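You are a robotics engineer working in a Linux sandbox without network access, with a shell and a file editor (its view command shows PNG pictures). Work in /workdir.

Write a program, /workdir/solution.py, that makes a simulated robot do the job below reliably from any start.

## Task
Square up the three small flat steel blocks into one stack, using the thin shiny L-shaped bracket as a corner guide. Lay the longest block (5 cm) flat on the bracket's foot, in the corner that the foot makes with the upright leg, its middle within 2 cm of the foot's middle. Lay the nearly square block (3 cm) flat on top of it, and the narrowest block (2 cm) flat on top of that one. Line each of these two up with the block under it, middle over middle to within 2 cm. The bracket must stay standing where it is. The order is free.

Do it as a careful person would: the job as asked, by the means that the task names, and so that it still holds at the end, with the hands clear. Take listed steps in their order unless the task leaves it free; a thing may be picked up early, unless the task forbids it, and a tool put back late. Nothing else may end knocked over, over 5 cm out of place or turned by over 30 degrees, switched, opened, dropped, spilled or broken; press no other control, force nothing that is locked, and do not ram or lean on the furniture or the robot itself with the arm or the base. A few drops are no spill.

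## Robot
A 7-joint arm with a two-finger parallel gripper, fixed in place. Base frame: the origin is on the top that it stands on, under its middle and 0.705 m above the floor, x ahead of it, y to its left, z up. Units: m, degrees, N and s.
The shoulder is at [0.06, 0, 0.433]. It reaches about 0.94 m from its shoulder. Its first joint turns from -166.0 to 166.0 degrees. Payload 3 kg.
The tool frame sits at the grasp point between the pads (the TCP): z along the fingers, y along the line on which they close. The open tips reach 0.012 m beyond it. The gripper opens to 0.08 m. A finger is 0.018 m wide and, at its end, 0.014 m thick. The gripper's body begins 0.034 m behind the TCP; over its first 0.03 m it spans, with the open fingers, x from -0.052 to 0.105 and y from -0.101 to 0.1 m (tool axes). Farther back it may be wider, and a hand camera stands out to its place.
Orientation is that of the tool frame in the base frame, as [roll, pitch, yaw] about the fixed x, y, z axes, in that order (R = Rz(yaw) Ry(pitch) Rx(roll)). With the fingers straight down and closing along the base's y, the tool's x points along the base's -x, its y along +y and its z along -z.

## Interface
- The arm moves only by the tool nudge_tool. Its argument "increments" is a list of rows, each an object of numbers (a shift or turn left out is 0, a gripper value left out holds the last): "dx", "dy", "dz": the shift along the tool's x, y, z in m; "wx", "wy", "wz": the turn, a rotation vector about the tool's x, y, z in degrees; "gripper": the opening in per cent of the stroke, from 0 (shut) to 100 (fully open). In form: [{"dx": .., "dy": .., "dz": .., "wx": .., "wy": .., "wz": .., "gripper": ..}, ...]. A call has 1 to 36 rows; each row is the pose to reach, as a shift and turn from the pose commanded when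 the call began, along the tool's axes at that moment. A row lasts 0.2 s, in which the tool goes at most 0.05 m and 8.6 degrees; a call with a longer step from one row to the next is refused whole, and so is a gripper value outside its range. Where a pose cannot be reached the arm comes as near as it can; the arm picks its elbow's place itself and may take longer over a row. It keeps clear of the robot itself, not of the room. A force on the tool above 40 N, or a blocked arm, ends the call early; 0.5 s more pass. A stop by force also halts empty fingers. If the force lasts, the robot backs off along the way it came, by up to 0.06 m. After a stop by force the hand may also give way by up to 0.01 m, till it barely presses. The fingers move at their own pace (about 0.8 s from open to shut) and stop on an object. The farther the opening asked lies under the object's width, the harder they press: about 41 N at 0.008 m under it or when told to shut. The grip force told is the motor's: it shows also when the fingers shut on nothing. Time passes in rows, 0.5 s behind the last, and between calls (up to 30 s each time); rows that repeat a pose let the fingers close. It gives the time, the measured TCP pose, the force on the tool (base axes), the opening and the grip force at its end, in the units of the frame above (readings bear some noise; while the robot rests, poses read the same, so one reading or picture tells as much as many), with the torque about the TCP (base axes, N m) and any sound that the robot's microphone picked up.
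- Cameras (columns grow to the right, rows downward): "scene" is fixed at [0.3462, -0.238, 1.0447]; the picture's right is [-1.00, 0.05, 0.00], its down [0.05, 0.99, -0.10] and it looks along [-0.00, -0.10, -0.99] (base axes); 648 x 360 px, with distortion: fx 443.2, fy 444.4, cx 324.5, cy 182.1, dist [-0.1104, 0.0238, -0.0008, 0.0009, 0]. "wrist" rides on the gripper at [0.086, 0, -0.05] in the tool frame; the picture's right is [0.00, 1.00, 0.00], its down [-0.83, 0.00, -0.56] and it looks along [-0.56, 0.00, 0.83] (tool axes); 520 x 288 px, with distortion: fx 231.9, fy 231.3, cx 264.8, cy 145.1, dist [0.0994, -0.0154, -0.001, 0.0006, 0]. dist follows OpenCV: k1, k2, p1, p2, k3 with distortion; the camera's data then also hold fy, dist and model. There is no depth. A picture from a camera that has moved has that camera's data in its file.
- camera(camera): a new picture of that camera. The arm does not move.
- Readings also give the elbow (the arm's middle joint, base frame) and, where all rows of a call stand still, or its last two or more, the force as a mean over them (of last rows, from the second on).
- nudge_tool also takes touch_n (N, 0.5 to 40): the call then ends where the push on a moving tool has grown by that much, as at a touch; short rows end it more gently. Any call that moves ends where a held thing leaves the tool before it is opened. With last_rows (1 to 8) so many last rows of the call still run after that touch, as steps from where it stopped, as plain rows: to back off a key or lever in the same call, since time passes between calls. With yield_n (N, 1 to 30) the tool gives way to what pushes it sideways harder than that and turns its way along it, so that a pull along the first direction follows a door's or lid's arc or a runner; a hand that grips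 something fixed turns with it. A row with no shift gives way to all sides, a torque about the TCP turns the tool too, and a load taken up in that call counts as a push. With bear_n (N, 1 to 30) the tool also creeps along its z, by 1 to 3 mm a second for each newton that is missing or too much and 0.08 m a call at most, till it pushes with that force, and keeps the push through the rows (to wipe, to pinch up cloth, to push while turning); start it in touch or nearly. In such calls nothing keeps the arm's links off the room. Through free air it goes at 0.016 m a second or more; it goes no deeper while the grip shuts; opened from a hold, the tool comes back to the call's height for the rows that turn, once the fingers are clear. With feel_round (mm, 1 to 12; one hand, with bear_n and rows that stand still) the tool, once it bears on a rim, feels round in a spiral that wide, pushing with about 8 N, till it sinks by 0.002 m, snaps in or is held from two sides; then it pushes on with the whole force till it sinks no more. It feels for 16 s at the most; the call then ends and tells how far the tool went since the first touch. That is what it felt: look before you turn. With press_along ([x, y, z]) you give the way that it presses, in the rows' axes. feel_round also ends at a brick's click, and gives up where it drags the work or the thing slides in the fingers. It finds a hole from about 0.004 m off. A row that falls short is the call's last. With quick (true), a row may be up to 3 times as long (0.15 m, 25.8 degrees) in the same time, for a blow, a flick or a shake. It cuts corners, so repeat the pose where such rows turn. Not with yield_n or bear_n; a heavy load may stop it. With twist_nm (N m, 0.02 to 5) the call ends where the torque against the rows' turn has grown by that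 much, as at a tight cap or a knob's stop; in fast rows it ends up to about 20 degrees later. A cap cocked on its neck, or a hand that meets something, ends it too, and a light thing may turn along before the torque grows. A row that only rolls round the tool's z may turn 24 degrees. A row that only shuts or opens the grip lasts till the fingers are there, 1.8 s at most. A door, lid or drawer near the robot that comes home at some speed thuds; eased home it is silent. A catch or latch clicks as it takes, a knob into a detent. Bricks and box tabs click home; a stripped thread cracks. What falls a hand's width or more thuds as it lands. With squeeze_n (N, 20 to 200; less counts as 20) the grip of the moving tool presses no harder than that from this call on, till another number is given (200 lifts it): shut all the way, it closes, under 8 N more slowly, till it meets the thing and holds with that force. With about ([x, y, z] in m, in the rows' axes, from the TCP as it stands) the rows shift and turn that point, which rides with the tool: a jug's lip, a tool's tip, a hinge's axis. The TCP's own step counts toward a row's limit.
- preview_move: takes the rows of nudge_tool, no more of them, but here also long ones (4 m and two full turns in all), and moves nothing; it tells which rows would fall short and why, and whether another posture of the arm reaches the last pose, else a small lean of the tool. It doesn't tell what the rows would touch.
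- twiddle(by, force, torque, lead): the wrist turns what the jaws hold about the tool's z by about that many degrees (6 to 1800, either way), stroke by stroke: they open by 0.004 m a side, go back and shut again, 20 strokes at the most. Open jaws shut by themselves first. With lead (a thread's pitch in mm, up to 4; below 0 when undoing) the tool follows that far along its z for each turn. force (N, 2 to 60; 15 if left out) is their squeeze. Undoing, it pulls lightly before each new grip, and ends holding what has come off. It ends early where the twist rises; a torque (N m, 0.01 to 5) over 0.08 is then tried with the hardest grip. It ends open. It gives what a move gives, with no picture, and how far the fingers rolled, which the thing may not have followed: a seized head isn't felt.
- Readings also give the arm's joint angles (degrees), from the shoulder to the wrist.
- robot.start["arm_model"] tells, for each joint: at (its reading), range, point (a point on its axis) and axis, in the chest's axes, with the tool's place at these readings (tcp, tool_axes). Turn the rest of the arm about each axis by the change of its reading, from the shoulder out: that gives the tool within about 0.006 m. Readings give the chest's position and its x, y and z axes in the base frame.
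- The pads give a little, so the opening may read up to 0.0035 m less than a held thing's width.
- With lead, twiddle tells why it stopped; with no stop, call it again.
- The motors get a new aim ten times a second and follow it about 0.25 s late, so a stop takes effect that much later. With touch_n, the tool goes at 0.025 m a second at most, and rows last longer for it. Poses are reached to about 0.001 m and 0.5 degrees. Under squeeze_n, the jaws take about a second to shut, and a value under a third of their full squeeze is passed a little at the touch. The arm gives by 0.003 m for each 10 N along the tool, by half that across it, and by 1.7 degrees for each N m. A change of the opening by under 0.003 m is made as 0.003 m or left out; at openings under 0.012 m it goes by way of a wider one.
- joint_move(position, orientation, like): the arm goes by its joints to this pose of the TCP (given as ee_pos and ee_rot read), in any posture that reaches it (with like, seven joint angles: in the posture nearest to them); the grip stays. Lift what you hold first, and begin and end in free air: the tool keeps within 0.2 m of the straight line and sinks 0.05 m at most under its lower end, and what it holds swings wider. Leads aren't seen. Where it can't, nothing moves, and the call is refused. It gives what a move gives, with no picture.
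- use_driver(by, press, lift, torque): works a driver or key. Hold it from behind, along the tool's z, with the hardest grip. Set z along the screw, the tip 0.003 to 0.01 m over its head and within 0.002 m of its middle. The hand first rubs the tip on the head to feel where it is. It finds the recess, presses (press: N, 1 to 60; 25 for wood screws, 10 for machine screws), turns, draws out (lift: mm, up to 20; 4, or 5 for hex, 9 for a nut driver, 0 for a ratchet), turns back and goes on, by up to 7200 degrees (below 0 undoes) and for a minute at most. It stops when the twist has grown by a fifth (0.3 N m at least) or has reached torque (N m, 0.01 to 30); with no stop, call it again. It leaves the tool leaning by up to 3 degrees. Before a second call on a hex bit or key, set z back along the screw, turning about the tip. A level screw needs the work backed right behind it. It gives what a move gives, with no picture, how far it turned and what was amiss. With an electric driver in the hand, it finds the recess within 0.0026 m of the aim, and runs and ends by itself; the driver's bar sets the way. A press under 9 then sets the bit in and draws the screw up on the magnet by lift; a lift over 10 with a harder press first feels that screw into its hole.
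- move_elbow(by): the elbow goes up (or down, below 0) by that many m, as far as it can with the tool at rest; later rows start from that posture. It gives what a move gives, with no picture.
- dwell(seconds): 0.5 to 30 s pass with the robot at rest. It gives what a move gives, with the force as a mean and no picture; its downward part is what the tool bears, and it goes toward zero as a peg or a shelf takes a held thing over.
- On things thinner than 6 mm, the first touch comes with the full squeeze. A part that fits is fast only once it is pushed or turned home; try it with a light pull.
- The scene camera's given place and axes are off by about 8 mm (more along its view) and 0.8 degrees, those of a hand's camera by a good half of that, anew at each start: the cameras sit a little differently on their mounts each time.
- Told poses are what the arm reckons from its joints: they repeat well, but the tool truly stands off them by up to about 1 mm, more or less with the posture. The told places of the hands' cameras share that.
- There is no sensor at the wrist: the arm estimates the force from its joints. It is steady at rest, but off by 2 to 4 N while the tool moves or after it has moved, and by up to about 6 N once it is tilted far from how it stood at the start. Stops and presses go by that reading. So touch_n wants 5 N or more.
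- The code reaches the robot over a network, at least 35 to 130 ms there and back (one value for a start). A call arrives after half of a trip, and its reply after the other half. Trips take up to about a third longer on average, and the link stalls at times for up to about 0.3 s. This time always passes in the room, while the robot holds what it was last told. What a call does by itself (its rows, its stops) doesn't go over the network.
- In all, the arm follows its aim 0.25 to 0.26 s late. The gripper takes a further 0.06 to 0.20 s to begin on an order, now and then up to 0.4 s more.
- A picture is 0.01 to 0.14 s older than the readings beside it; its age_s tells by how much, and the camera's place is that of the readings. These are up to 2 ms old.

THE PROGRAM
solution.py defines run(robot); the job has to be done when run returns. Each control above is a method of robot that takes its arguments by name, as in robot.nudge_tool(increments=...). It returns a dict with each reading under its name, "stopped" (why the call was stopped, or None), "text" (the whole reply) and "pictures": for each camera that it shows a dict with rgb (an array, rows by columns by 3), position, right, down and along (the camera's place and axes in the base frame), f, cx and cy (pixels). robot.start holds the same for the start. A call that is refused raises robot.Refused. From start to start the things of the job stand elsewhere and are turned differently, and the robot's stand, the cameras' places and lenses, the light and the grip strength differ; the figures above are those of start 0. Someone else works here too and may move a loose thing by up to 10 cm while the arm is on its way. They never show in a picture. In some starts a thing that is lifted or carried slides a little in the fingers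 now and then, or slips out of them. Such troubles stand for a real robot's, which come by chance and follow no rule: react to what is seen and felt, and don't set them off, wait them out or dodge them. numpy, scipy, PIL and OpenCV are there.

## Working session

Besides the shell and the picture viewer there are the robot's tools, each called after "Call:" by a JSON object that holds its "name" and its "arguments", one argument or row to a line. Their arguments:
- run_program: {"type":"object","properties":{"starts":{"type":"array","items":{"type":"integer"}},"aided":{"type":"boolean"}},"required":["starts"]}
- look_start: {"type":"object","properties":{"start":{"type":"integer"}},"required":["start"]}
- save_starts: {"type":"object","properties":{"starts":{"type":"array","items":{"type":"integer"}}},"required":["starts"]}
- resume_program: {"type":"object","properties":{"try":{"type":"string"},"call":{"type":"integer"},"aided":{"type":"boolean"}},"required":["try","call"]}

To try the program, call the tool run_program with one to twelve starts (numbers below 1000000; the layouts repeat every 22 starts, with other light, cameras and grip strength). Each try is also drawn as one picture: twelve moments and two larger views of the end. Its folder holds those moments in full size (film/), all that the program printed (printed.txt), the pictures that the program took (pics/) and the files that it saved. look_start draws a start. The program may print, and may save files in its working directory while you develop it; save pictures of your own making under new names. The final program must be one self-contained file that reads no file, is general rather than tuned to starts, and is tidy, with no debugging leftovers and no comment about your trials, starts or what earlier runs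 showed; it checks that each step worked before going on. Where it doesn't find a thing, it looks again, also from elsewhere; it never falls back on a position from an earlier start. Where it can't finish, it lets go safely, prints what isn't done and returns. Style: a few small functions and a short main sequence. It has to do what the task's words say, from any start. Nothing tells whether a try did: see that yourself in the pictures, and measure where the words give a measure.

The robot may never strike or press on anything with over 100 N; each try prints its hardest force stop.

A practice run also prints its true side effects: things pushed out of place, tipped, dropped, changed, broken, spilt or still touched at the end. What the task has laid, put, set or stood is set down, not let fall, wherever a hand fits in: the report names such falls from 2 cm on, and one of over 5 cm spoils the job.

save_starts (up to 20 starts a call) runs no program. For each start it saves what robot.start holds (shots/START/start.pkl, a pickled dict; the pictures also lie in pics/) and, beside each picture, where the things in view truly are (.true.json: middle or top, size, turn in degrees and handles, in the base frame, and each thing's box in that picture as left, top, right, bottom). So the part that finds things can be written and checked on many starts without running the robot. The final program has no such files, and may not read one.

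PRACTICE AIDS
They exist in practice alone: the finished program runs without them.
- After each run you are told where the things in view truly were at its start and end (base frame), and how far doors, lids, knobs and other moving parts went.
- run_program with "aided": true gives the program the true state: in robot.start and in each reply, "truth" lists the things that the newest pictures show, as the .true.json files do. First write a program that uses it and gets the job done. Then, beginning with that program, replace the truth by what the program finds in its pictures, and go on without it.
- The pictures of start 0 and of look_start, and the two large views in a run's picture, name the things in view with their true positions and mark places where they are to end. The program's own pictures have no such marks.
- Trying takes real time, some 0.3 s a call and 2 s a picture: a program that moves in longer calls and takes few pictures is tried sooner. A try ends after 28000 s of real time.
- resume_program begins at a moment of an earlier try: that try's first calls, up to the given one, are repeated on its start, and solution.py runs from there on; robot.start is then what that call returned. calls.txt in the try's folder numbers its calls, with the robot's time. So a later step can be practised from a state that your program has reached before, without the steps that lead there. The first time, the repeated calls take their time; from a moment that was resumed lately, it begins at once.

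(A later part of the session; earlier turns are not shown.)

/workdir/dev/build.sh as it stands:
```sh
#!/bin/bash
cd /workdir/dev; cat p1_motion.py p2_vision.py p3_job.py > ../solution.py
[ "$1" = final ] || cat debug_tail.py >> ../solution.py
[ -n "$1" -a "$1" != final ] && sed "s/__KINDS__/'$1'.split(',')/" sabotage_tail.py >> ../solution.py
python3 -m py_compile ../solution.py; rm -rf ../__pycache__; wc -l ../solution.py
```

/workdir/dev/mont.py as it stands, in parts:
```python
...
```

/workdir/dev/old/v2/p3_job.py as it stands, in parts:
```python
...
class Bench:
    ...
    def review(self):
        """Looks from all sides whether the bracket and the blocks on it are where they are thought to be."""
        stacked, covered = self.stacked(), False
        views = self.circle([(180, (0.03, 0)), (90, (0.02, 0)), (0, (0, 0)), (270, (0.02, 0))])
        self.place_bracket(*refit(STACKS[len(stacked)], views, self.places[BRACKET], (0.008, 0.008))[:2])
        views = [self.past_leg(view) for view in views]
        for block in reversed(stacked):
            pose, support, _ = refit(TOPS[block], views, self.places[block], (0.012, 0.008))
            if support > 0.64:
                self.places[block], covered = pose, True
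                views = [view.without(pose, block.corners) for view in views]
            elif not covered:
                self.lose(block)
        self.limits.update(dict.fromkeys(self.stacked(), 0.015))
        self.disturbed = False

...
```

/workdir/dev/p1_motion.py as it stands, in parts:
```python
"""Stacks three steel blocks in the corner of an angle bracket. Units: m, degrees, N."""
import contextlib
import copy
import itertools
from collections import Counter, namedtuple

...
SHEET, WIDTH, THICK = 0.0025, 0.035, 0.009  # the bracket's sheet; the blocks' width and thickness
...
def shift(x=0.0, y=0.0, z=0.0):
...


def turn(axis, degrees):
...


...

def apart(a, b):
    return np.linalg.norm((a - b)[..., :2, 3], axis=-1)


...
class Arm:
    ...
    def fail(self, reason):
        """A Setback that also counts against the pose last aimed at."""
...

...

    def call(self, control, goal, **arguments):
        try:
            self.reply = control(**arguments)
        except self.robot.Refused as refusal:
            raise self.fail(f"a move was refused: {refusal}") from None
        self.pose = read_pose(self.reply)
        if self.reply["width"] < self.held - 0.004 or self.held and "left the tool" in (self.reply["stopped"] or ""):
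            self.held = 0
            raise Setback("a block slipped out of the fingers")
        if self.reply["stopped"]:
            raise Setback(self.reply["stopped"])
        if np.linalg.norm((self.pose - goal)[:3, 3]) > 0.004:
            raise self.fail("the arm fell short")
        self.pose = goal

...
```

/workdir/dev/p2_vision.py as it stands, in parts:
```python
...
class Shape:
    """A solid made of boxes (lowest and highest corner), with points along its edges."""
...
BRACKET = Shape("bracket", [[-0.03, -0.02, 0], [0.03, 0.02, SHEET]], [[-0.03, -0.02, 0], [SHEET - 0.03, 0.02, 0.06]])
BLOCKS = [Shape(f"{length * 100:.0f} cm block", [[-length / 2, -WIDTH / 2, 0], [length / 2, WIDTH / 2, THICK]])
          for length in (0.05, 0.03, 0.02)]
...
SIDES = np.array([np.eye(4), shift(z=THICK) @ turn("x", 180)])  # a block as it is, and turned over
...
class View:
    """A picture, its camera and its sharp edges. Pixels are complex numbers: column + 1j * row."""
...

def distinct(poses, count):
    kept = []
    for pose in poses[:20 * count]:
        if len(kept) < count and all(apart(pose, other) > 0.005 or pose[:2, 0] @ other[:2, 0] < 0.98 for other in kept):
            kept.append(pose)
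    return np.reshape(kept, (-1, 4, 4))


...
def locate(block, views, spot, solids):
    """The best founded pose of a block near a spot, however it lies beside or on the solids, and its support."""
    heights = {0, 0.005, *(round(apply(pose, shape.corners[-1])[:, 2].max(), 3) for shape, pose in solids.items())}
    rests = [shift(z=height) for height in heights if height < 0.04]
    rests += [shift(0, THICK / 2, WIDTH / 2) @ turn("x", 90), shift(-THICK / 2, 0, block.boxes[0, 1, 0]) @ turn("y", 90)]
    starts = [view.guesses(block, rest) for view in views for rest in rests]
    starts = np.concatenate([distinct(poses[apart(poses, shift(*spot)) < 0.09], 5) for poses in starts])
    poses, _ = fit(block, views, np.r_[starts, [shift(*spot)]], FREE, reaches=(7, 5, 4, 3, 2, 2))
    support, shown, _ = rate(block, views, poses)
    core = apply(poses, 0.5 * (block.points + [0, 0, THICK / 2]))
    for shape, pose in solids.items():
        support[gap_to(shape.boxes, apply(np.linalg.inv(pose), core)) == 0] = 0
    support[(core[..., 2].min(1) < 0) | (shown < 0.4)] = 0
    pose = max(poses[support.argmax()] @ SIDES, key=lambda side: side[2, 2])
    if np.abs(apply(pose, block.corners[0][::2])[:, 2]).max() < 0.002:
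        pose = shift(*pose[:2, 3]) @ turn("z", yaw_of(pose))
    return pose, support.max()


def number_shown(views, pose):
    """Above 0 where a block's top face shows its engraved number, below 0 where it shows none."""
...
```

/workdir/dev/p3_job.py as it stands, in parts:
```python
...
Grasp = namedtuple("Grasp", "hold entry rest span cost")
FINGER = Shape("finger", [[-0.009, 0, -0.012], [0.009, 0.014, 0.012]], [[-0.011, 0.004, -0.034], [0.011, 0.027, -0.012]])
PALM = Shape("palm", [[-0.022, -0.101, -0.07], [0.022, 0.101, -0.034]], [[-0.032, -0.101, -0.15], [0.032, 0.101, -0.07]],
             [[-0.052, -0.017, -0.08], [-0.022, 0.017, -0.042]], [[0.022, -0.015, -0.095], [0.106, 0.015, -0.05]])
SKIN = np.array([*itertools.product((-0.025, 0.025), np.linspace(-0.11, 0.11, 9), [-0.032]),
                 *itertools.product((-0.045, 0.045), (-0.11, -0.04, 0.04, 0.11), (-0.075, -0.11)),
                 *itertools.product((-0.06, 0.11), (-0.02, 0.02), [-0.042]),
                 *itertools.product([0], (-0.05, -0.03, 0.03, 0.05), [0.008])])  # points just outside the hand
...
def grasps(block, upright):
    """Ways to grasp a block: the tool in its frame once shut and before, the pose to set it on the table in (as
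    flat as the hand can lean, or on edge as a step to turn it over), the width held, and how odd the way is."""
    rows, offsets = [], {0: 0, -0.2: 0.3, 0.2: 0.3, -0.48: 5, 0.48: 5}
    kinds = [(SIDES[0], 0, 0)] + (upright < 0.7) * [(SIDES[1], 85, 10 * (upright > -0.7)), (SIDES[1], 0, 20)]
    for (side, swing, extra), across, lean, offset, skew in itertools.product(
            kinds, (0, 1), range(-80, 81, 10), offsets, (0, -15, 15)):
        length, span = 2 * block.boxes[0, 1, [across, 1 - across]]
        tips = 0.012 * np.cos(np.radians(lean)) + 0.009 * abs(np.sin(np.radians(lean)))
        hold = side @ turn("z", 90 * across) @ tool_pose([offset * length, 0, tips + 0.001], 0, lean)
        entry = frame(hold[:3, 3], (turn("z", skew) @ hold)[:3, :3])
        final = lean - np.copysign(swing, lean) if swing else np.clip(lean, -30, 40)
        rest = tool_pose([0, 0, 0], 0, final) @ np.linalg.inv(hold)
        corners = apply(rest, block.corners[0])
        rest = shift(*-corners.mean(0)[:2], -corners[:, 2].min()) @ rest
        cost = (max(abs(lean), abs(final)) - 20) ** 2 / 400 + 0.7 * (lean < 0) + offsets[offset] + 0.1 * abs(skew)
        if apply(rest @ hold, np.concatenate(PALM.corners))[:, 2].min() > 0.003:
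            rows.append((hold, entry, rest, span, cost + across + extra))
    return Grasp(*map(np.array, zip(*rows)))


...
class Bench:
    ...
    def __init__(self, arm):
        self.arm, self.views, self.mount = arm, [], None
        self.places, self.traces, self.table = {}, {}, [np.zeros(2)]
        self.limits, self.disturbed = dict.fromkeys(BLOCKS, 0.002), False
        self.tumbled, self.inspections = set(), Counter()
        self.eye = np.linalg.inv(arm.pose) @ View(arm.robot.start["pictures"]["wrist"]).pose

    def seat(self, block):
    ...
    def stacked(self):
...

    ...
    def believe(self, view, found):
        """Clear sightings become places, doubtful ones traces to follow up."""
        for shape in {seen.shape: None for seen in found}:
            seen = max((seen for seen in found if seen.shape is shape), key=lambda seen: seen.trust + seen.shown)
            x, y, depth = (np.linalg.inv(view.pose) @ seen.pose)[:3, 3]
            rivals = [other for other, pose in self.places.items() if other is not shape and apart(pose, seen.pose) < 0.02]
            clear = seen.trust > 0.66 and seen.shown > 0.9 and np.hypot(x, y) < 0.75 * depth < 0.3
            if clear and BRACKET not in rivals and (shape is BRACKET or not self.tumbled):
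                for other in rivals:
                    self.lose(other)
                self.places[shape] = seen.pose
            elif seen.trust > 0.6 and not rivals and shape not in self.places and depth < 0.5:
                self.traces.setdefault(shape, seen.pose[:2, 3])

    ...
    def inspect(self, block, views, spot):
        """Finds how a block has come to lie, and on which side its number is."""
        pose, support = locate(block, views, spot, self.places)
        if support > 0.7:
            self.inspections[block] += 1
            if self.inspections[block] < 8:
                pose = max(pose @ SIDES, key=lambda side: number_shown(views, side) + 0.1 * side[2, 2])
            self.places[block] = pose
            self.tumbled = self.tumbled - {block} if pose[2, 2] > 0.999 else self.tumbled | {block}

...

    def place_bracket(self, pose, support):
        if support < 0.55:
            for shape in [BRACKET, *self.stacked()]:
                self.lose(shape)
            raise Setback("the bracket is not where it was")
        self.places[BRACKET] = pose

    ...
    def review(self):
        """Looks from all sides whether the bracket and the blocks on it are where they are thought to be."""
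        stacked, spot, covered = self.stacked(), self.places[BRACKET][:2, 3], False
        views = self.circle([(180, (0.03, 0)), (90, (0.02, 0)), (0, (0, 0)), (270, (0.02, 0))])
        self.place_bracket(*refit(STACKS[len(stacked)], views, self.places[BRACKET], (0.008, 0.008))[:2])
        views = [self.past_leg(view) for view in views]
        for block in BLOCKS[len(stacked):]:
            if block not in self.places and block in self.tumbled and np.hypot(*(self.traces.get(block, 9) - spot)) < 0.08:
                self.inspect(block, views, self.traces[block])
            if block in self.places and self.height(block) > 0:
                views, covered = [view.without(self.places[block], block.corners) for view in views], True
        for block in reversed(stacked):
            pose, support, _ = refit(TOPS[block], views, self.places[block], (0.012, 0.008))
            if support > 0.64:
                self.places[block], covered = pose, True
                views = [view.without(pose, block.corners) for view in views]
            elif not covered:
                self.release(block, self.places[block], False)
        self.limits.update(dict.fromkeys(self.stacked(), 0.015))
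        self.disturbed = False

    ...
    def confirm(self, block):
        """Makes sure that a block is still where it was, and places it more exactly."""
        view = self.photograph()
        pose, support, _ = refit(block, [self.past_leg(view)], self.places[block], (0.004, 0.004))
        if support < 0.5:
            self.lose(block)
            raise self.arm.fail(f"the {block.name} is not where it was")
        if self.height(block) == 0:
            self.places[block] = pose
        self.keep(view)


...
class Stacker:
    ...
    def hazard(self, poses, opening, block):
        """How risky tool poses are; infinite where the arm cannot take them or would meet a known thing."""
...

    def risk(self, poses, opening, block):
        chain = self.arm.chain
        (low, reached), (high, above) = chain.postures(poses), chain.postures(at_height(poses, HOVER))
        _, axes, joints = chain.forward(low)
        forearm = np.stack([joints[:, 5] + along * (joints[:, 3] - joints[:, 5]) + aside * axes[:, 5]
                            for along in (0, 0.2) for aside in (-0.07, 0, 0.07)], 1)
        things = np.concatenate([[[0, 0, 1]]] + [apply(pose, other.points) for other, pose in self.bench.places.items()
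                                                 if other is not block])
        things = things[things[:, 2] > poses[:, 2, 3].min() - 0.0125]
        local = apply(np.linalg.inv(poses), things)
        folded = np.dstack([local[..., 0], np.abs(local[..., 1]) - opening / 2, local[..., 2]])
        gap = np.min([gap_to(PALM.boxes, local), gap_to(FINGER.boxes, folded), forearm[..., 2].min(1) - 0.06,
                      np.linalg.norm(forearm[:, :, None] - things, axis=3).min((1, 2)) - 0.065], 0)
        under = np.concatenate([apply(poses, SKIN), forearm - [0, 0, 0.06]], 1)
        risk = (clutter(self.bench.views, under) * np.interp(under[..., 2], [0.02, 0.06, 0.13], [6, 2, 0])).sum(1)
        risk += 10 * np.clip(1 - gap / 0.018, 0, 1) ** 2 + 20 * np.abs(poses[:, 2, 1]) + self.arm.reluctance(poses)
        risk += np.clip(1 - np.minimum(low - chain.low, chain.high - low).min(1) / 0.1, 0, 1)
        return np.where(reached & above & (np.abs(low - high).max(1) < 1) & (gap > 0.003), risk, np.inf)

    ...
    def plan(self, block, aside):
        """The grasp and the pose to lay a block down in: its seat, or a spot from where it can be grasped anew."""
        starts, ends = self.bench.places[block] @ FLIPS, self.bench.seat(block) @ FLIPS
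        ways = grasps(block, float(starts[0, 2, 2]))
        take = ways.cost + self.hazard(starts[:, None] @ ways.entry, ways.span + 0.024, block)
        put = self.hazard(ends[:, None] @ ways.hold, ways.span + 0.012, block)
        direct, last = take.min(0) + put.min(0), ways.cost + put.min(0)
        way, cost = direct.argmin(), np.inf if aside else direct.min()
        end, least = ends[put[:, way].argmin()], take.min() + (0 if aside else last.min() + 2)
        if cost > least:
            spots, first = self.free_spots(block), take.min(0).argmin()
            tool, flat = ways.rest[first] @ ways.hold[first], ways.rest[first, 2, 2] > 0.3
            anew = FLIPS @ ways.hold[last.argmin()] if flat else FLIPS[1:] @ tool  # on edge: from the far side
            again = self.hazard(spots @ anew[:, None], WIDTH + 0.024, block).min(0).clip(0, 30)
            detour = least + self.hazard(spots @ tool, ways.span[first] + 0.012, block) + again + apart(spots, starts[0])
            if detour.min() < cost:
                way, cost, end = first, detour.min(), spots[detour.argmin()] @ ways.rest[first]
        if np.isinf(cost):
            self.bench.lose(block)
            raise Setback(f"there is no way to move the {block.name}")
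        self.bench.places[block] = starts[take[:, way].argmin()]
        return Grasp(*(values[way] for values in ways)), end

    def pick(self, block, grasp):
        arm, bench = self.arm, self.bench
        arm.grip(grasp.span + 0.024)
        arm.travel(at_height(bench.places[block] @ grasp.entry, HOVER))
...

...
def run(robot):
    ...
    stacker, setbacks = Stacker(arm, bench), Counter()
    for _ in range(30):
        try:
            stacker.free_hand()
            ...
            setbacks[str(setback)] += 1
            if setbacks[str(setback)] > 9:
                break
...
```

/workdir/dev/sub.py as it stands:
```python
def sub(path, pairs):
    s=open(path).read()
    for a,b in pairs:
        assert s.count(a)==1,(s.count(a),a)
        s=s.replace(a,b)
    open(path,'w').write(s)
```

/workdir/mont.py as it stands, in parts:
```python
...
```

```bash
cd /workdir/dev && mkdir -p old/v3a && cp p1_motion.py p2_vision.py p3_job.py old/v3a/ && python3 - <<'E'
from sub import sub
sub('p1_motion.py', [
('"""Stacks three steel blocks in the corner of an angle bracket. Units: m, degrees, N."""',
 '''"""Stacks three steel blocks in the corner of an angle bracket.

The things are found by fitting their outlines to the edges in the cameras' pictures. Each round of the main
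sequence looks at the bench, then moves one block. Poses are 4 x 4 matrices; units are m, degrees and N.
"""'''),
("def apart(a, b):\n", 'def apart(a, b):\n    """The level distance between poses."""\n'),
("    def call(self, control, goal, **arguments):\n", '    def call(self, control, goal, **arguments):\n        """Runs a control, and checks that the load is still held and the goal reached."""\n'),
])
sub('p2_vision.py', [
("def distinct(poses, count):\n", 'def distinct(poses, count):\n    """The first few poses that differ from each other."""\n'),
("    rests += [shift(0, THICK / 2, WIDTH / 2) @ turn(\"x\", 90), shift(-THICK / 2, 0, block.boxes[0, 1, 0]) @ turn(\"y\", 90)]\n",
 "    rests.append(shift(0, THICK / 2, WIDTH / 2) @ turn(\"x\", 90))\n    rests.append(shift(-THICK / 2, 0, block.boxes[0, 1, 0]) @ turn(\"y\", 90))\n"),
])
sub('p3_job.py', [
("""FINGER = Shape("finger", [[-0.009, 0, -0.012], [0.009, 0.014, 0.012]], [[-0.011, 0.004, -0.034], [0.011, 0.027, -0.012]])
PALM = Shape("palm", [[-0.022, -0.101, -0.07], [0.022, 0.101, -0.034]], [[-0.032, -0.101, -0.15], [0.032, 0.101, -0.07]],
             [[-0.052, -0.017, -0.08], [-0.022, 0.017, -0.042]], [[0.022, -0.015, -0.095], [0.106, 0.015, -0.05]])
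""", """FINGER = Shape("finger",
               [[-0.009, 0, -0.012], [0.009, 0.014, 0.012]], [[-0.011, 0.004, -0.034], [0.011, 0.027, -0.012]])
PALM = Shape("palm",
             [[-0.022, -0.101, -0.07], [0.022, 0.101, -0.034]], [[-0.032, -0.101, -0.15], [0.032, 0.101, -0.07]],
             [[-0.052, -0.017, -0.08], [-0.022, 0.017, -0.042]], [[0.022, -0.015, -0.095], [0.106, 0.015, -0.05]])
"""),
("""    \"\"\"Ways to grasp a block: the tool in its frame once shut and before, the pose to set it on the table in (as
    flat as the hand can lean, or on edge as a step to turn it over), the width held, and how odd the way is.\"\"\"
""", """    \"\"\"Ways to grasp a block, given how far its numbered face looks up (from -1 to 1).

    hold, entry: the tool in the block's frame, once shut and before. rest: the pose to set the block on the table in,
    as flat as the hand can lean, or on edge as a step to turn it over. span: the width held. cost: how odd the way is.
    \"\"\"
"""),
("""        self.arm, self.views, self.mount = arm, [], None
        self.places, self.traces, self.table = {}, {}, [np.zeros(2)]
        self.limits, self.disturbed = dict.fromkeys(BLOCKS, 0.002), False
        self.tumbled, self.inspections = set(), Counter()
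        self.eye = np.linalg.inv(arm.pose) @ View(arm.robot.start["pictures"]["wrist"]).pose
""", """        self.arm = arm
        self.eye = np.linalg.inv(arm.pose) @ View(arm.robot.start["pictures"]["wrist"]).pose
        self.mount = None  # the wrist camera's true pose in its told one
        self.places, self.traces = {}, {}  # poses of things that were found; spots where the others may be
        self.views, self.table = [], [np.zeros(2)]  # pictures of the bench; spots known to be on the table
        self.limits = dict.fromkeys(BLOCKS, 0.002)  # how far from its seat a block counts as stacked
        self.tumbled = set()  # blocks that may not lie flat with their number up
        self.disturbed = False  # whether the stack needs another look
"""),
("""            self.inspections[block] += 1
            if self.inspections[block] < 8:
                pose = max(pose @ SIDES, key=lambda side: number_shown(views, side) + 0.1 * side[2, 2])
            self.places[block] = pose
""", """            pose = max(pose @ SIDES, key=lambda side: number_shown(views, side) + 0.1 * side[2, 2])
            self.places[block] = pose
"""),
("""            rivals = [other for other, pose in self.places.items() if other is not shape and apart(pose, seen.pose) < 0.02]
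""", """            rivals = [other for other, pose in self.places.items()
                      if other is not shape and apart(pose, seen.pose) < 0.02]
"""),
("        stacked, spot, covered = self.stacked(), self.places[BRACKET][:2, 3], False\n", "        stacked, covered = self.stacked(), False\n"),
("""            if block not in self.places and block in self.tumbled and np.hypot(*(self.traces.get(block, 9) - spot)) < 0.08:
                self.inspect(block, views, self.traces[block])
""", """            fallen = block in self.tumbled and block in self.traces and block not in self.places
            if fallen and apart(shift(*self.traces[block]), self.places[BRACKET]) < 0.08:
                self.inspect(block, views, self.traces[block])
"""),
("    def risk(self, poses, opening, block):\n", '    def risk(self, poses, opening, block):\n        """A cost for coming near known things, clutter and the joints\' limits."""\n'),
("""            detour = least + self.hazard(spots @ tool, ways.span[first] + 0.012, block) + again + apart(spots, starts[0])
""", """            stop = self.hazard(spots @ tool, ways.span[first] + 0.012, block)
            detour = least + stop + again + apart(spots, starts[0])
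"""),
("    def pick(self, block, grasp):\n", '    def pick(self, block, grasp):\n        """Closes in on a block, with two more looks at it, grips it and lifts it."""\n'),
("        if support < 0.55:\n            raise arm.fail(f\"the {self.block.name} does not sit", "        if support < 0.5:\n            raise arm.fail(f\"the {self.block.name} does not sit"),
("    for _ in range(30):\n", "    for _ in range(45):\n"),
("setbacks[str(setback)] > 9:", "setbacks[str(setback)] > 14:"),
("    def place_bracket(self, pose, support):\n", '    def place_bracket(self, pose, support):\n        """Takes over a fit of the bracket; after a poor one, it has to be looked for again."""\n'),
])
E
./build.sh final; awk 'length>120{print FILENAME": "FNR": "length}' ../solution.py; python3 -m pyflakes ../solution.py 2>&1 | head
```

```text
940 ../solution.py
python3.13: No module named pyflakes
```

Call:
{"name": "run_program", "arguments": {
  "starts": [111,112,113,114,115,116,117,118,119,120,121]
}}

```text
start 111: the program ran to its end; ended at 203 s after 117 calls; force stops 0; side effects: none; picture: runs/021_start111/film.png
truly, at the start (base frame, m): 50 mm gauge block middle [0.807, 0.007, 0.005], turned 62.0 degrees; angle bracket middle [0.735, -0.007, 0.03], turned 118.0 degrees; 30 mm gauge block middle [0.617, 0.078, 0.005], turned 134.0 degrees; 20 mm gauge block middle [0.467, -0.062, 0.005], turned -125.0 degrees; lens shutter middle [0.376, 0.307, 0.037], slid to 0.0 (shut 0.0, open 0.034); red scanner panel middle [0.251, 0.32, 0.05], turned 0.0 degrees; turntable plate middle [0.72, 0.33, 0.037], turned to 0.0 degrees (shut 0.0, open 360.0); scanning turntable middle [0.72, 0.315, 0.015], turned 0.0 degrees; scanner scan key middle [0.211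, 0.238, 0.07], slid to -0.0 (shut 0.0, open 0.002); turntable switch middle [0.786, 0.208, 0.039], slid to 0.0 (shut 0.0, open 0.018); bright steel bracket middle [0.55, 0.56, 0.02], turned 0.0 degrees; matting spray trigger middle [0.53, 0.699, 0.18], turned to -0.0 degrees (shut 0.0, open 20.0)
truly, at the end (base frame, m): 50 mm gauge block middle [0.738, -0.009, 0.007], turned 118.0 degrees; angle bracket middle [0.736, -0.008, 0.03], turned 118.0 degrees; 30 mm gauge block middle [0.738, -0.01, 0.016], turned -64.0 degrees; 20 mm gauge block middle [0.738, -0.01, 0.025], turned -64.0 degrees; turntable switch middle [0.786, 0.208, 0.039], slid to 0.0 (shut 0.0, open 0.018); primed door hinge half middle [0.91, 0.22, 0.029], turned 20.0 degrees; scanning turntable middle [0.72, 0.315, 0.015], turned 0.0 degrees; turntable plate middle [0.72, 0.33, 0.037], turned to 0.0 degrees (shut 0.0, open 360.0); cast bearing flange middle [0.92, 0.36, 0.025], turned 0.0 degrees
truly, parts that move: lens shutter slides from 0 (shut) to 34 (open) mm: 0 at the start, 0 to 0 on the way, 0 at the end; turntable plate turns from 0 (shut) to 360 (open) degrees: 0 at the start, 0 to 0 on the way, 0 at the end; scanner scan key slides from 0 (shut) to 2 (open) mm: -0 at the start, -0 to -0 on the way, -0 at the end; turntable switch slides from 0 (shut) to 18 (open) mm: 0 at the start, 0 to 0 on the way, 0 at the end; matting spray trigger turns from 0 (shut) to 20 (open) degrees: -0 at the start, -0 to -0 on the way, -0 at the end

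start 112: the program ran to its end; ended at 207 s after 130 calls; force stops 0; side effects: none; picture: runs/021_start112/film.png
truly, at the start (base frame, m): 50 mm gauge block middle [0.823, -0.013, 0.005], turned 30.0 degrees; angle bracket middle [0.53, -0.078, 0.03], turned 121.0 degrees; 30 mm gauge block middle [0.315, 0.074, 0.005], turned 121.0 degrees; 20 mm gauge block middle [0.714, -0.048, 0.005], turned 84.0 degrees; scanner power key middle [0.311, 0.198, 0.07], slid to -0.0 (shut 0.0, open 0.002); lens shutter middle [0.476, 0.307, 0.037], slid to 0.0 (shut 0.0, open 0.034); red scanner panel middle [0.351, 0.32, 0.05], turned 0.0 degrees; battery pack middle [0.306, 0.425, 0.084], turned 0.0 degrees
truly, at the end (base frame, m): 50 mm gauge block middle [0.532, -0.079, 0.007], turned -59.0 degrees; angle bracket middle [0.53, -0.078, 0.03], turned 121.0 degrees; 30 mm gauge block middle [0.531, -0.08, 0.016], turned -60.0 degrees; 20 mm gauge block middle [0.531, -0.08, 0.025], turned 121.0 degrees; scanner power key middle [0.311, 0.198, 0.07], slid to -0.0 (shut 0.0, open 0.002); scanner scan key middle [0.311, 0.238, 0.07], slid to -0.0 (shut 0.0, open 0.002); lens shutter middle [0.476, 0.307, 0.037], slid to 0.0 (shut 0.0, open 0.034); red scanner panel middle [0.351, 0.32, 0.05], turned 0.0 degrees; turntable switch middle [0.886, 0.208, 0.039], slid to 0.0 (shut 0.0, open 0.018)
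truly, parts that move: scanner power key slides from 0 (shut) to 2 (open) mm: -0 at the start, -0 to -0 on the way, -0 at the end; lens shutter slides from 0 (shut) to 34 (open) mm: 0 at the start, 0 to 0 on the way, 0 at the end; turntable switch slides from 0 (shut) to 18 (open) mm: 0 at the start, 0 to 0 on the way, 0 at the end; turntable plate turns from 0 (shut) to 360 (open) degrees: 0 at the start, 0 to 0 on the way, 0 at the end; scanner scan key slides from 0 (shut) to 2 (open) mm: -0 at the start, -0 to -0 on the way, -0 at the end

start 113: the program ran to its end; ended at 656 s after 410 calls; force stops 0; side effects: none; picture: runs/021_start113/film.png
truly, at the start (base frame, m): 50 mm gauge block middle [0.594, 0.054, 0.005], turned -108.0 degrees; angle bracket middle [0.662, -0.062, 0.03], turned 158.0 degrees; 30 mm gauge block middle [0.283, -0.079, 0.005], turned 94.0 degrees; 20 mm gauge block middle [0.325, 0.015, 0.005], turned -171.0 degrees; lens shutter middle [0.376, 0.307, 0.037], slid to 0.0 (shut 0.0, open 0.034); turntable switch middle [0.786, 0.208, 0.039], slid to 0.0 (shut 0.0, open 0.018); turntable plate middle [0.72, 0.33, 0.037], turned to 0.0 degrees (shut 0.0, open 360.0); scanning turntable middle [0.72, 0.315, 0.015], turned 0.0 degrees; scanner power key middle [0.211, 0.198, 0.07], slid to -0.0 (shut 0.0, open 0.002); scanner scan key middle [0.211, 0.238, 0.07], slid to -0.0 (shut 0.0, open 0.002); red scanner panel middle [0.251, 0.32, 0.05], turned 0.0 degrees
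truly, at the end (base frame, m): 50 mm gauge block middle [0.665, -0.063, 0.007], turned 158.0 degrees; angle bracket middle [0.662, -0.062, 0.03], turned 158.0 degrees; 30 mm gauge block middle [0.665, -0.063, 0.016], turned -22.0 degrees; 20 mm gauge block middle [0.667, -0.063, 0.025], turned -23.0 degrees; turntable switch middle [0.786, 0.208, 0.039], slid to 0.0 (shut 0.0, open 0.018); scanning turntable middle [0.72, 0.315, 0.015], turned 0.0 degrees; turntable plate middle [0.72, 0.33, 0.037], turned to 0.0 degrees (shut 0.0, open 360.0); primed door hinge half middle [0.91, 0.22, 0.029], turned 20.0 degrees
truly, parts that move: lens shutter slides from 0 (shut) to 34 (open) mm: 0 at the start, 0 to 0 on the way, 0 at the end; turntable switch slides from 0 (shut) to 18 (open) mm: 0 at the start, 0 to 0 on the way, 0 at the end; turntable plate turns from 0 (shut) to 360 (open) degrees: 0 at the start, 0 to 0 on the way, 0 at the end; scanner power key slides from 0 (shut) to 2 (open) mm: -0 at the start, -0 to -0 on the way, -0 at the end; scanner scan key slides from 0 (shut) to 2 (open) mm: -0 at the start, -0 to -0 on the way, -0 at the end; battery latch turns from 0 (shut) to 90 (open) degrees: 0 at the start, 0 to 0 on the way, 0 at the end
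Setback: a block slipped out of the fingers
Setback: a block slipped out of the fingers
Setback: the 5 cm block is not where it was
Setback: a block slipped out of the fingers
Setback: a block slipped out of the fingers
Setback: a block slipped out of the fingers
Setback: a block slipped out of the fingers

start 114: the program ran to its end; ended at 375 s after 220 calls; force stops 0; side effects: none; picture: runs/021_start114/film.png
truly, at the start (base frame, m): 50 mm gauge block middle [0.59, -0.111, 0.005], turned -155.0 degrees; angle bracket middle [0.768, -0.022, 0.03], turned 145.0 degrees; 30 mm gauge block middle [0.617, -0.046, 0.005], turned 19.0 degrees; 20 mm gauge block middle [0.335, -0.063, 0.005], turned 98.0 degrees; turntable switch middle [0.786, 0.208, 0.039], slid to 0.0 (shut 0.0, open 0.018); scanning turntable middle [0.72, 0.315, 0.015], turned 0.0 degrees; turntable plate middle [0.72, 0.33, 0.037], turned to 0.0 degrees (shut 0.0, open 360.0); red scanner panel middle [0.251, 0.32, 0.05], turned 0.0 degrees; primed door hinge half middle [0.91, 0.22, 0.029], turned 20.0 degrees
truly, at the end (base frame, m): 50 mm gauge block middle [0.77, -0.022, 0.007], turned 145.0 degrees; angle bracket middle [0.768, -0.022, 0.03], turned 145.0 degrees; 30 mm gauge block middle [0.769, -0.023, 0.016], turned 145.0 degrees; 20 mm gauge block middle [0.359, -0.08, 0.005], turned 180.0 degrees
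truly, parts that move: turntable switch slides from 0 (shut) to 18 (open) mm: 0 at the start, 0 to 0 on the way, 0 at the end; turntable plate turns from 0 (shut) to 360 (open) degrees: 0 at the start, 0 to 0 on the way, 0 at the end; matting spray trigger turns from 0 (shut) to 20 (open) degrees: -0 at the start, -0 to -0 on the way, -0 at the end; battery latch turns from 0 (shut) to 90 (open) degrees: 0 at the start, 0 to 0 on the way, 0 at the end; scanner scan key slides from 0 (shut) to 2 (open) mm: -0 at the start, -0 to -0 on the way, -0 at the end; scanner power key slides from 0 (shut) to 2 (open) mm: -0 at the start, -0 to -0 on the way, -0 at the end; lens shutter slides from 0 (shut) to 34 (open) mm: 0 at the start, 0 to 0 on the way, 0 at the end
Setback: the bracket is not where it was
Not done: the 5 cm block is not on the stack.
Not done: the 3 cm block is not on the stack.
Not done: the 2 cm block is not on the stack.

start 115: the program ran to its end; ended at 252 s after 144 calls; force stops 0; side effects: none; picture: runs/021_start115/film.png
truly, at the start (base frame, m): 50 mm gauge block middle [0.777, -0.116, 0.005], turned -164.0 degrees; angle bracket middle [0.771, 0.111, 0.03], turned 110.0 degrees; 30 mm gauge block middle [0.655, 0.109, 0.005], turned 72.0 degrees; 20 mm gauge block middle [0.415, -0.057, 0.005], turned 8.0 degrees; scanner power key middle [0.261, 0.198, 0.07], slid to -0.0 (shut 0.0, open 0.002)
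truly, at the end (base frame, m): 50 mm gauge block middle [0.771, 0.113, 0.007], turned -70.0 degrees; angle bracket middle [0.771, 0.111, 0.03], turned 110.0 degrees; 30 mm gauge block middle [0.772, 0.108, 0.016], turned -70.0 degrees; 20 mm gauge block middle [0.771, 0.11, 0.025], turned 110.0 degrees; turntable switch middle [0.836, 0.208, 0.039], slid to 0.0 (shut 0.0, open 0.018); turntable plate middle [0.77, 0.33, 0.037], turned to 0.0 degrees (shut 0.0, open 360.0); scanning turntable middle [0.77, 0.315, 0.015], turned 0.0 degrees; primed door hinge half middle [0.96, 0.22, 0.029], turned 20.0 degrees; cast bearing flange middle [0.97, 0.36, 0.025], turned 0.0 degrees; lens shutter middle [0.426, 0.307, 0.037], slid to 0.0 (shut 0.0, open 0.034); microfibre cloth middle [1.177, 0.248, 0.003], its own corners [[1.077, 0.145, 0.003], [1.274, 0.146, 0.003], [1.274, 0.344, 0.003], [1.077, 0.343, 0.004]], 100% lying open
truly, parts that move: scanner power key slides from 0 (shut) to 2 (open) mm: -0 at the start, -0 to -0 on the way, -0 at the end; turntable switch slides from 0 (shut) to 18 (open) mm: 0 at the start, 0 to 0 on the way, 0 at the end; turntable plate turns from 0 (shut) to 360 (open) degrees: 0 at the start, 0 to 0 on the way, 0 at the end; lens shutter slides from 0 (shut) to 34 (open) mm: 0 at the start, 0 to 0 on the way, 0 at the end; scanner scan key slides from 0 (shut) to 2 (open) mm: -0 at the start, -0 to -0 on the way, -0 at the end
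Setback: a block slipped out of the fingers

start 116: the program ran to its end; ended at 197 s after 124 calls; force stops 0; side effects: none; picture: runs/021_start116/film.png
truly, at the start (base frame, m): 50 mm gauge block middle [0.82, 0.002, 0.005], turned 66.0 degrees; angle bracket middle [0.566, 0.009, 0.03], turned 162.0 degrees; 30 mm gauge block middle [0.65, -0.122, 0.005], turned -6.0 degrees; 20 mm gauge block middle [0.404, -0.093, 0.005], turned 118.0 degrees; scanner scan key middle [0.261, 0.238, 0.07], slid to -0.0 (shut 0.0, open 0.002); scanner power key middle [0.261, 0.198, 0.07], slid to -0.0 (shut 0.0, open 0.002); lens shutter middle [0.426, 0.307, 0.037], slid to 0.0 (shut 0.0, open 0.034); red scanner panel middle [0.301, 0.32, 0.05], turned 0.0 degrees
truly, at the end (base frame, m): 50 mm gauge block middle [0.568, 0.008, 0.007], turned -18.0 degrees; angle bracket middle [0.566, 0.009, 0.03], turned 162.0 degrees; 30 mm gauge block middle [0.568, 0.008, 0.016], turned 162.0 degrees; 20 mm gauge block middle [0.569, 0.008, 0.025], turned -18.0 degrees; turntable switch middle [0.836, 0.208, 0.039], slid to 0.0 (shut 0.0, open 0.018); scanning turntable middle [0.77, 0.315, 0.015], turned 0.0 degrees; turntable plate middle [0.77, 0.33, 0.037], turned to 0.0 degrees (shut 0.0, open 360.0); red scanner panel middle [0.301, 0.32, 0.05], turned 0.0 degrees
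truly, parts that move: scanner scan key slides from 0 (shut) to 2 (open) mm: -0 at the start, -0 to -0 on the way, -0 at the end; scanner power key slides from 0 (shut) to 2 (open) mm: -0 at the start, -0 to -0 on the way, -0 at the end; lens shutter slides from 0 (shut) to 34 (open) mm: 0 at the start, 0 to 0 on the way, 0 at the end; turntable switch slides from 0 (shut) to 18 (open) mm: 0 at the start, 0 to 0 on the way, 0 at the end; turntable plate turns from 0 (shut) to 360 (open) degrees: 0 at the start, 0 to 0 on the way, 0 at the end

start 117: the program ran to its end; ended at 248 s after 146 calls; force stops 0; side effects: none; picture: runs/021_start117/film.png
truly, at the start (base frame, m): 50 mm gauge block middle [0.776, -0.069, 0.005], turned 31.0 degrees; angle bracket middle [0.656, 0.117, 0.03], turned 33.0 degrees; 30 mm gauge block middle [0.296, 0.01, 0.005], turned 117.0 degrees; 20 mm gauge block middle [0.417, -0.096, 0.005], turned -76.0 degrees
truly, at the end (base frame, m): 50 mm gauge block middle [0.654, 0.115, 0.007], turned 33.0 degrees; angle bracket middle [0.656, 0.117, 0.03], turned 33.0 degrees; 30 mm gauge block middle [0.653, 0.115, 0.016], turned -147.0 degrees; 20 mm gauge block middle [0.655, 0.116, 0.025], turned -147.0 degrees; turntable switch middle [0.786, 0.208, 0.039], slid to 0.0 (shut 0.0, open 0.018); scanning turntable middle [0.72, 0.315, 0.015], turned 0.0 degrees; turntable plate middle [0.72, 0.33, 0.037], turned to 0.0 degrees (shut 0.0, open 360.0); primed door hinge half middle [0.91, 0.22, 0.029], turned 20.0 degrees; cast bearing flange middle [0.92, 0.36, 0.025], turned 0.0 degrees; lens shutter middle [0.376, 0.307, 0.037], slid to 0.0 (shut 0.0, open 0.034)
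truly, parts that move: scanner power key slides from 0 (shut) to 2 (open) mm: -0 at the start, -0 to -0 on the way, -0 at the end; scanner scan key slides from 0 (shut) to 2 (open) mm: -0 at the start, -0 to -0 on the way, -0 at the end; lens shutter slides from 0 (shut) to 34 (open) mm: 0 at the start, 0 to 0 on the way, 0 at the end; battery latch turns from 0 (shut) to 90 (open) degrees: 0 at the start, 0 to 0 on the way, 0 at the end; turntable switch slides from 0 (shut) to 18 (open) mm: 0 at the start, 0 to 0 on the way, 0 at the end; turntable plate turns from 0 (shut) to 360 (open) degrees: 0 at the start, 0 to 0 on the way, 0 at the end

start 118: the program ran to its end; ended at 312 s after 175 calls; force stops 0; side effects: none; picture: runs/021_start118/film.png
truly, at the start (base frame, m): 50 mm gauge block middle [0.612, 0.554, 0.005], turned 135.0 degrees; angle bracket middle [0.511, 0.512, 0.03], turned 146.0 degrees; 30 mm gauge block middle [0.168, 0.291, 0.005], turned -45.0 degrees; 20 mm gauge block middle [0.205, 0.252, 0.005], turned -178.0 degrees; red scanner panel middle [-0.049, 0.403, 0.05], turned 45.0 degrees; scanner scan key middle [-0.019, 0.317, 0.07], slid to -0.0 (shut 0.0, open 0.002); scanner power key middle [0.009, 0.289, 0.07], slid to -0.0 (shut 0.0, open 0.002); turntable plate middle [0.276, 0.743, 0.037], turned to 0.0 degrees (shut 0.0, open 360.0); scanning turntable middle [0.286, 0.732, 0.015], turned 45.0 degrees; bright steel bracket middle [-0.007, 0.785, 0.02], turned 45.0 degrees; turntable switch middle [0.409, 0.703, 0.039], slid to 0.0 (shut 0.0, open 0.018)
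truly, at the end (base frame, m): 50 mm gauge block middle [0.513, 0.51, 0.007], turned -34.0 degrees; angle bracket middle [0.511, 0.512, 0.03], turned 146.0 degrees; 30 mm gauge block middle [0.515, 0.509, 0.016], turned -34.0 degrees; 20 mm gauge block middle [0.514, 0.51, 0.025], turned -34.0 degrees; turntable switch middle [0.409, 0.703, 0.039], slid to 0.0 (shut 0.0, open 0.018); primed door hinge half middle [0.488, 0.799, 0.029], turned 65.0 degrees; scanning turntable middle [0.286, 0.732, 0.015], turned 45.0 degrees; turntable plate middle [0.276, 0.743, 0.037], turned to 0.0 degrees (shut 0.0, open 360.0); cast bearing flange middle [0.396, 0.905, 0.025], turned 45.0 degrees
truly, parts that move: scanner scan key slides from 0 (shut) to 2 (open) mm: -0 at the start, -0 to -0 on the way, -0 at the end; scanner power key slides from 0 (shut) to 2 (open) mm: -0 at the start, -0 to -0 on the way, -0 at the end; turntable plate turns from 0 (shut) to 360 (open) degrees: 0 at the start, 0 to 0 on the way, 0 at the end; turntable switch slides from 0 (shut) to 18 (open) mm: 0 at the start, 0 to 0 on the way, 0 at the end; lens shutter slides from 0 (shut) to 34 (open) mm: 0 at the start, 0 to 0 on the way, 0 at the end
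Setback: a block slipped out of the fingers

start 119: the program ran to its end; ended at 320 s after 178 calls; force stops 0; side effects: none; picture: runs/021_start119/film.png
truly, at the start (base frame, m): 50 mm gauge block middle [0.828, -0.114, 0.005], turned 131.0 degrees; angle bracket middle [0.621, -0.002, 0.03], turned 40.0 degrees; 30 mm gauge block middle [0.284, 0.032, 0.005], turned -147.0 degrees; 20 mm gauge block middle [0.553, -0.027, 0.005], turned -50.0 degrees
truly, at the end (base frame, m): 50 mm gauge block middle [0.62, -0.004, 0.007], turned 39.0 degrees; angle bracket middle [0.621, -0.002, 0.03], turned 39.0 degrees; 30 mm gauge block middle [0.62, -0.005, 0.016], turned -142.0 degrees; 20 mm gauge block middle [0.619, -0.004, 0.025], turned -141.0 degrees; turntable switch middle [0.786, 0.208, 0.039], slid to 0.0 (shut 0.0, open 0.018); scanning turntable middle [0.72, 0.315, 0.015], turned 0.0 degrees; turntable plate middle [0.72, 0.33, 0.037], turned to 0.0 degrees (shut 0.0, open 360.0); primed door hinge half middle [0.91, 0.22, 0.029], turned 20.0 degrees
truly, parts that move: scanner power key slides from 0 (shut) to 2 (open) mm: -0 at the start, -0 to -0 on the way, -0 at the end; scanner scan key slides from 0 (shut) to 2 (open) mm: -0 at the start, -0 to -0 on the way, -0 at the end; lens shutter slides from 0 (shut) to 34 (open) mm: 0 at the start, 0 to 0 on the way, 0 at the end; battery latch turns from 0 (shut) to 90 (open) degrees: 0 at the start, 0 to 0 on the way, 0 at the end; turntable switch slides from 0 (shut) to 18 (open) mm: 0 at the start, 0 to 0 on the way, 0 at the end; turntable plate turns from 0 (shut) to 360 (open) degrees: 0 at the start, 0 to 0 on the way, 0 at the end

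start 120: the program ran to its end; ended at 250 s after 141 calls; force stops 0; side effects: none; picture: runs/021_start120/film.png
truly, at the start (base frame, m): 50 mm gauge block middle [0.879, 0.004, 0.005], turned 111.0 degrees; angle bracket middle [0.735, 0.101, 0.03], turned 86.0 degrees; 30 mm gauge block middle [0.609, -0.084, 0.005], turned 158.0 degrees; 20 mm gauge block middle [0.511, 0.002, 0.005], turned -112.0 degrees; lens shutter middle [0.376, 0.307, 0.037], slid to 0.0 (shut 0.0, open 0.034); red scanner panel middle [0.251, 0.32, 0.05], turned 0.0 degrees; battery pack middle [0.206, 0.425, 0.084], turned 0.0 degrees; scanner power key middle [0.211, 0.198, 0.07], slid to -0.0 (shut 0.0, open 0.002); bright steel bracket middle [0.55, 0.56, 0.02], turned 0.0 degrees; turntable plate middle [0.72, 0.33, 0.037], turned to 0.0 degrees (shut 0.0, open 360.0); scanning turntable middle [0.72, 0.315, 0.015], turned 0.0 degrees; turntable switch middle [0.786, 0.208, 0.039], slid to 0.0 (shut 0.0, open 0.018)
truly, at the end (base frame, m): 50 mm gauge block middle [0.735, 0.099, 0.007], turned -93.0 degrees; angle bracket middle [0.735, 0.101, 0.03], turned 86.0 degrees; 30 mm gauge block middle [0.736, 0.099, 0.016], turned -94.0 degrees; 20 mm gauge block middle [0.735, 0.098, 0.025], turned 86.0 degrees; turntable switch middle [0.786, 0.208, 0.039], slid to 0.0 (shut 0.0, open 0.018); primed door hinge half middle [0.91, 0.22, 0.029], turned 20.0 degrees; turntable plate middle [0.72, 0.33, 0.037], turned to 0.0 degrees (shut 0.0, open 360.0); scanning turntable middle [0.72, 0.315, 0.015], turned 0.0 degrees
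truly, parts that move: lens shutter slides from 0 (shut) to 34 (open) mm: 0 at the start, 0 to 0 on the way, 0 at the end; scanner power key slides from 0 (shut) to 2 (open) mm: -0 at the start, -0 to -0 on the way, -0 at the end; turntable plate turns from 0 (shut) to 360 (open) degrees: 0 at the start, 0 to 0 on the way, 0 at the end; turntable switch slides from 0 (shut) to 18 (open) mm: 0 at the start, 0 to 0 on the way, 0 at the end

start 121: the program ran to its end; ended at 200 s after 121 calls; force stops 0; side effects: none; picture: runs/021_start121/film.png
truly, at the start (base frame, m): 50 mm gauge block middle [0.758, 0.08, 0.005], turned -89.0 degrees; angle bracket middle [0.405, -0.051, 0.03], turned -92.0 degrees; 30 mm gauge block middle [0.29, -0.06, 0.005], turned 45.0 degrees; 20 mm gauge block middle [0.361, 0.092, 0.005], turned 87.0 degrees
truly, at the end (base frame, m): 50 mm gauge block middle [0.405, -0.049, 0.007], turned -92.0 degrees; angle bracket middle [0.405, -0.051, 0.03], turned -92.0 degrees; 30 mm gauge block middle [0.405, -0.049, 0.016], turned -92.0 degrees; 20 mm gauge block middle [0.405, -0.049, 0.025], turned 88.0 degrees; scanner power key middle [0.211, 0.198, 0.07], slid to -0.0 (shut 0.0, open 0.002); scanner scan key middle [0.211, 0.238, 0.07], slid to -0.0 (shut 0.0, open 0.002); lens shutter middle [0.376, 0.307, 0.037], slid to 0.0 (shut 0.0, open 0.034); red scanner panel middle [0.251, 0.32, 0.05], turned 0.0 degrees
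truly, parts that move: scanner power key slides from 0 (shut) to 2 (open) mm: -0 at the start, -0 to -0 on the way, -0 at the end; scanner scan key slides from 0 (shut) to 2 (open) mm: -0 at the start, -0 to -0 on the way, -0 at the end; lens shutter slides from 0 (shut) to 34 (open) mm: 0 at the start, 0 to 0 on the way, 0 at the end; battery latch turns from 0 (shut) to 90 (open) degrees: 0 at the start, 0 to 0 on the way, 0 at the end; turntable switch slides from 0 (shut) to 18 (open) mm: 0 at the start, 0 to 0 on the way, 0 at the end; turntable plate turns from 0 (shut) to 360 (open) degrees: 0 at the start, 0 to 0 on the way, 0 at the end
```

```bash
cd /workdir/runs/021_start114 && ls pics | grep png | wc -l && grep camera calls.txt | awk '{printf "%s:%s ", $1, $2}' && ls pics | grep png | sed -n '1,200p' | tr '\n' ' ' | cut -c1-600; cat pics/$(ls pics | grep json | tail -1) | cut -c1-500
```

```text
71
2:0.8 5:5.7 7:7.7 9:10.5 11:13.5 13:16.6 16:24.5 18:27.9 23:39.5 26:44.6 35:56.5 44:71.9 46:74.9 48:78.0 51:81.5 53:83.9 57:90.5 60:95.5 68:107.7 77:121.6 79:124.6 81:127.7 84:131.2 87:136.6 90:141.6 93:146.7 101:160.4 112:179.1 114:183.8 116:186.8 118:189.9 121:193.3 123:195.7 127:200.7 129:204.0 131:207.1 133:209.5 135:216.5 137:219.5 139:222.7 141:225.2 144:230.3 147:234.2 149:241.7 151:244.9 153:248.9 156:253.1 158:256.7 161:259.9 164:267.4 165:269.2 169:278.2 171:285.4 176:293.5 179:297.9 181:304.6 183:308.1 185:311.8 188:318.4 191:321.8 193:326.4 196:334.5 199:339.1 202:344.3 205:352.1 208:355.4 212:361.9 215:366.6 219:374.3 000_scene.png 000_wrist.png 002_scene.png 005_wrist.png 008_wrist.png 010_wrist.png 013_wrist.png 015_wrist.png 019_wrist.png 022_wrist.png 028_wrist.png 032_wrist.png 043_wrist.png 054_wrist.png 057_wrist.png 059_wrist.png 063_wrist.png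 065_wrist.png 070_wrist.png 074_wrist.png 084_wrist.png 095_wrist.png 097_wrist.png 100_wrist.png 103_wrist.png 107_wrist.png 110_wrist.png 114_wrist.png 124_wrist.png 137_wrist.png 139_wrist.png 141_wrist.png 144_wrist.png 147_wrist.png 149_wrist.png 154_wrist.png 156_wrist.png 158_wrist.png 160_wrist.png 163_wrist.png 165_wrist.png 167_wrist.png 169_wrist.pn
{"position": [0.2374, -0.1917, 0.267], "right": [0.8734, 0.487, -0.0003], "down": [0.472, -0.8464, 0.2467], "along": [0.1199, -0.2156, -0.9691], "f": 231.9, "cx": 264.8, "cy": 145.1, "fy": 231.3, "dist": [0.0994, -0.0154, -0.001, 0.0006, 0], "model": "radial", "age_s": 0.029}
```

View /workdir/runs/021_start114/film.png

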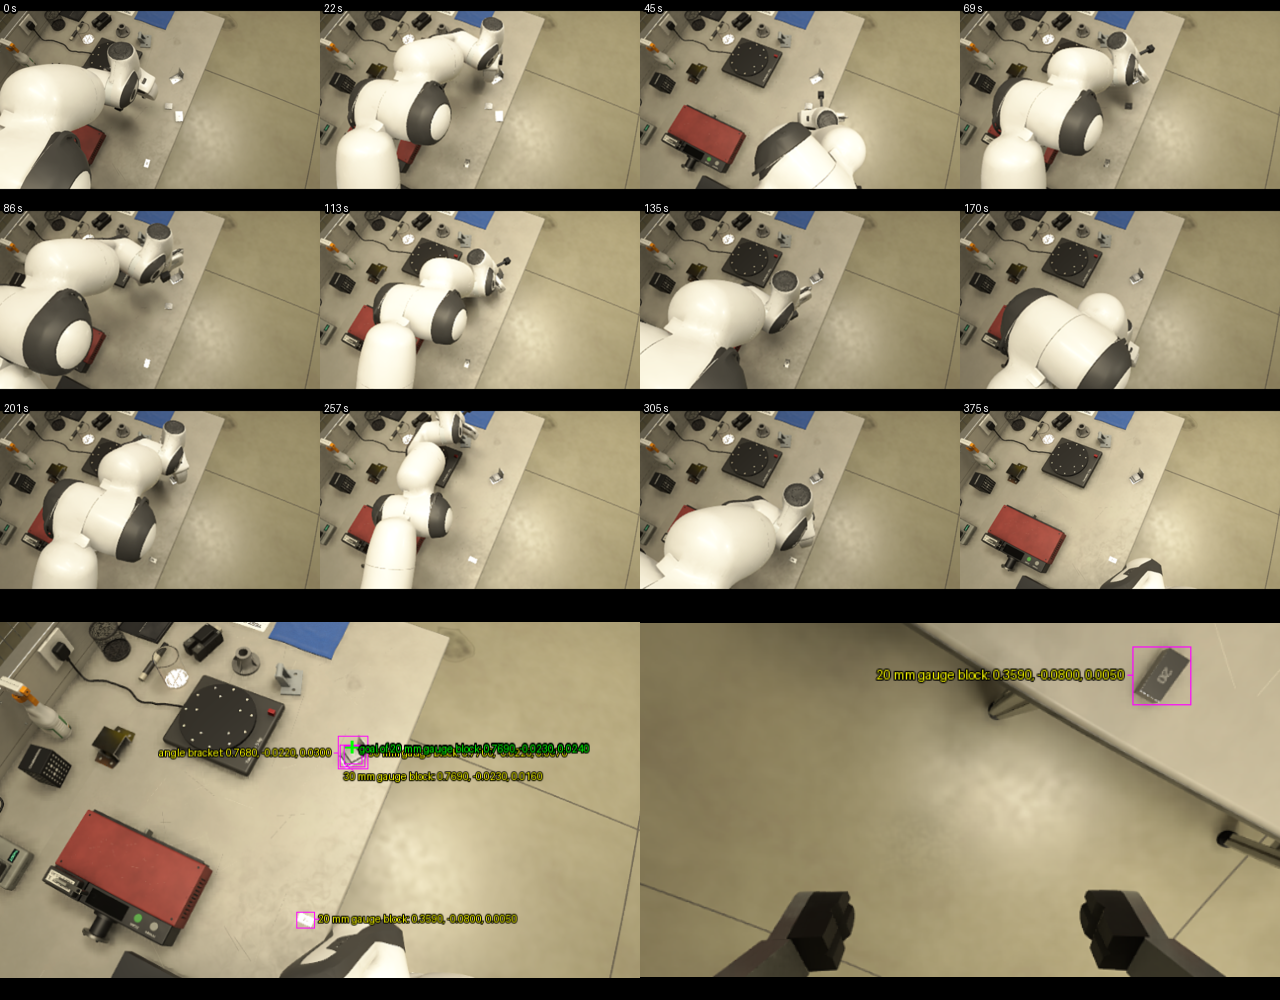

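```bash
cd /workdir/runs/021_start114/pics && python3 /workdir/dev/mont.py /tmp/m.png 3 0.85 124_wrist.png 137_wrist.png 139_wrist.png 141_wrist.png 144_wrist.png 084_wrist.png
```

```text
(no output)
```

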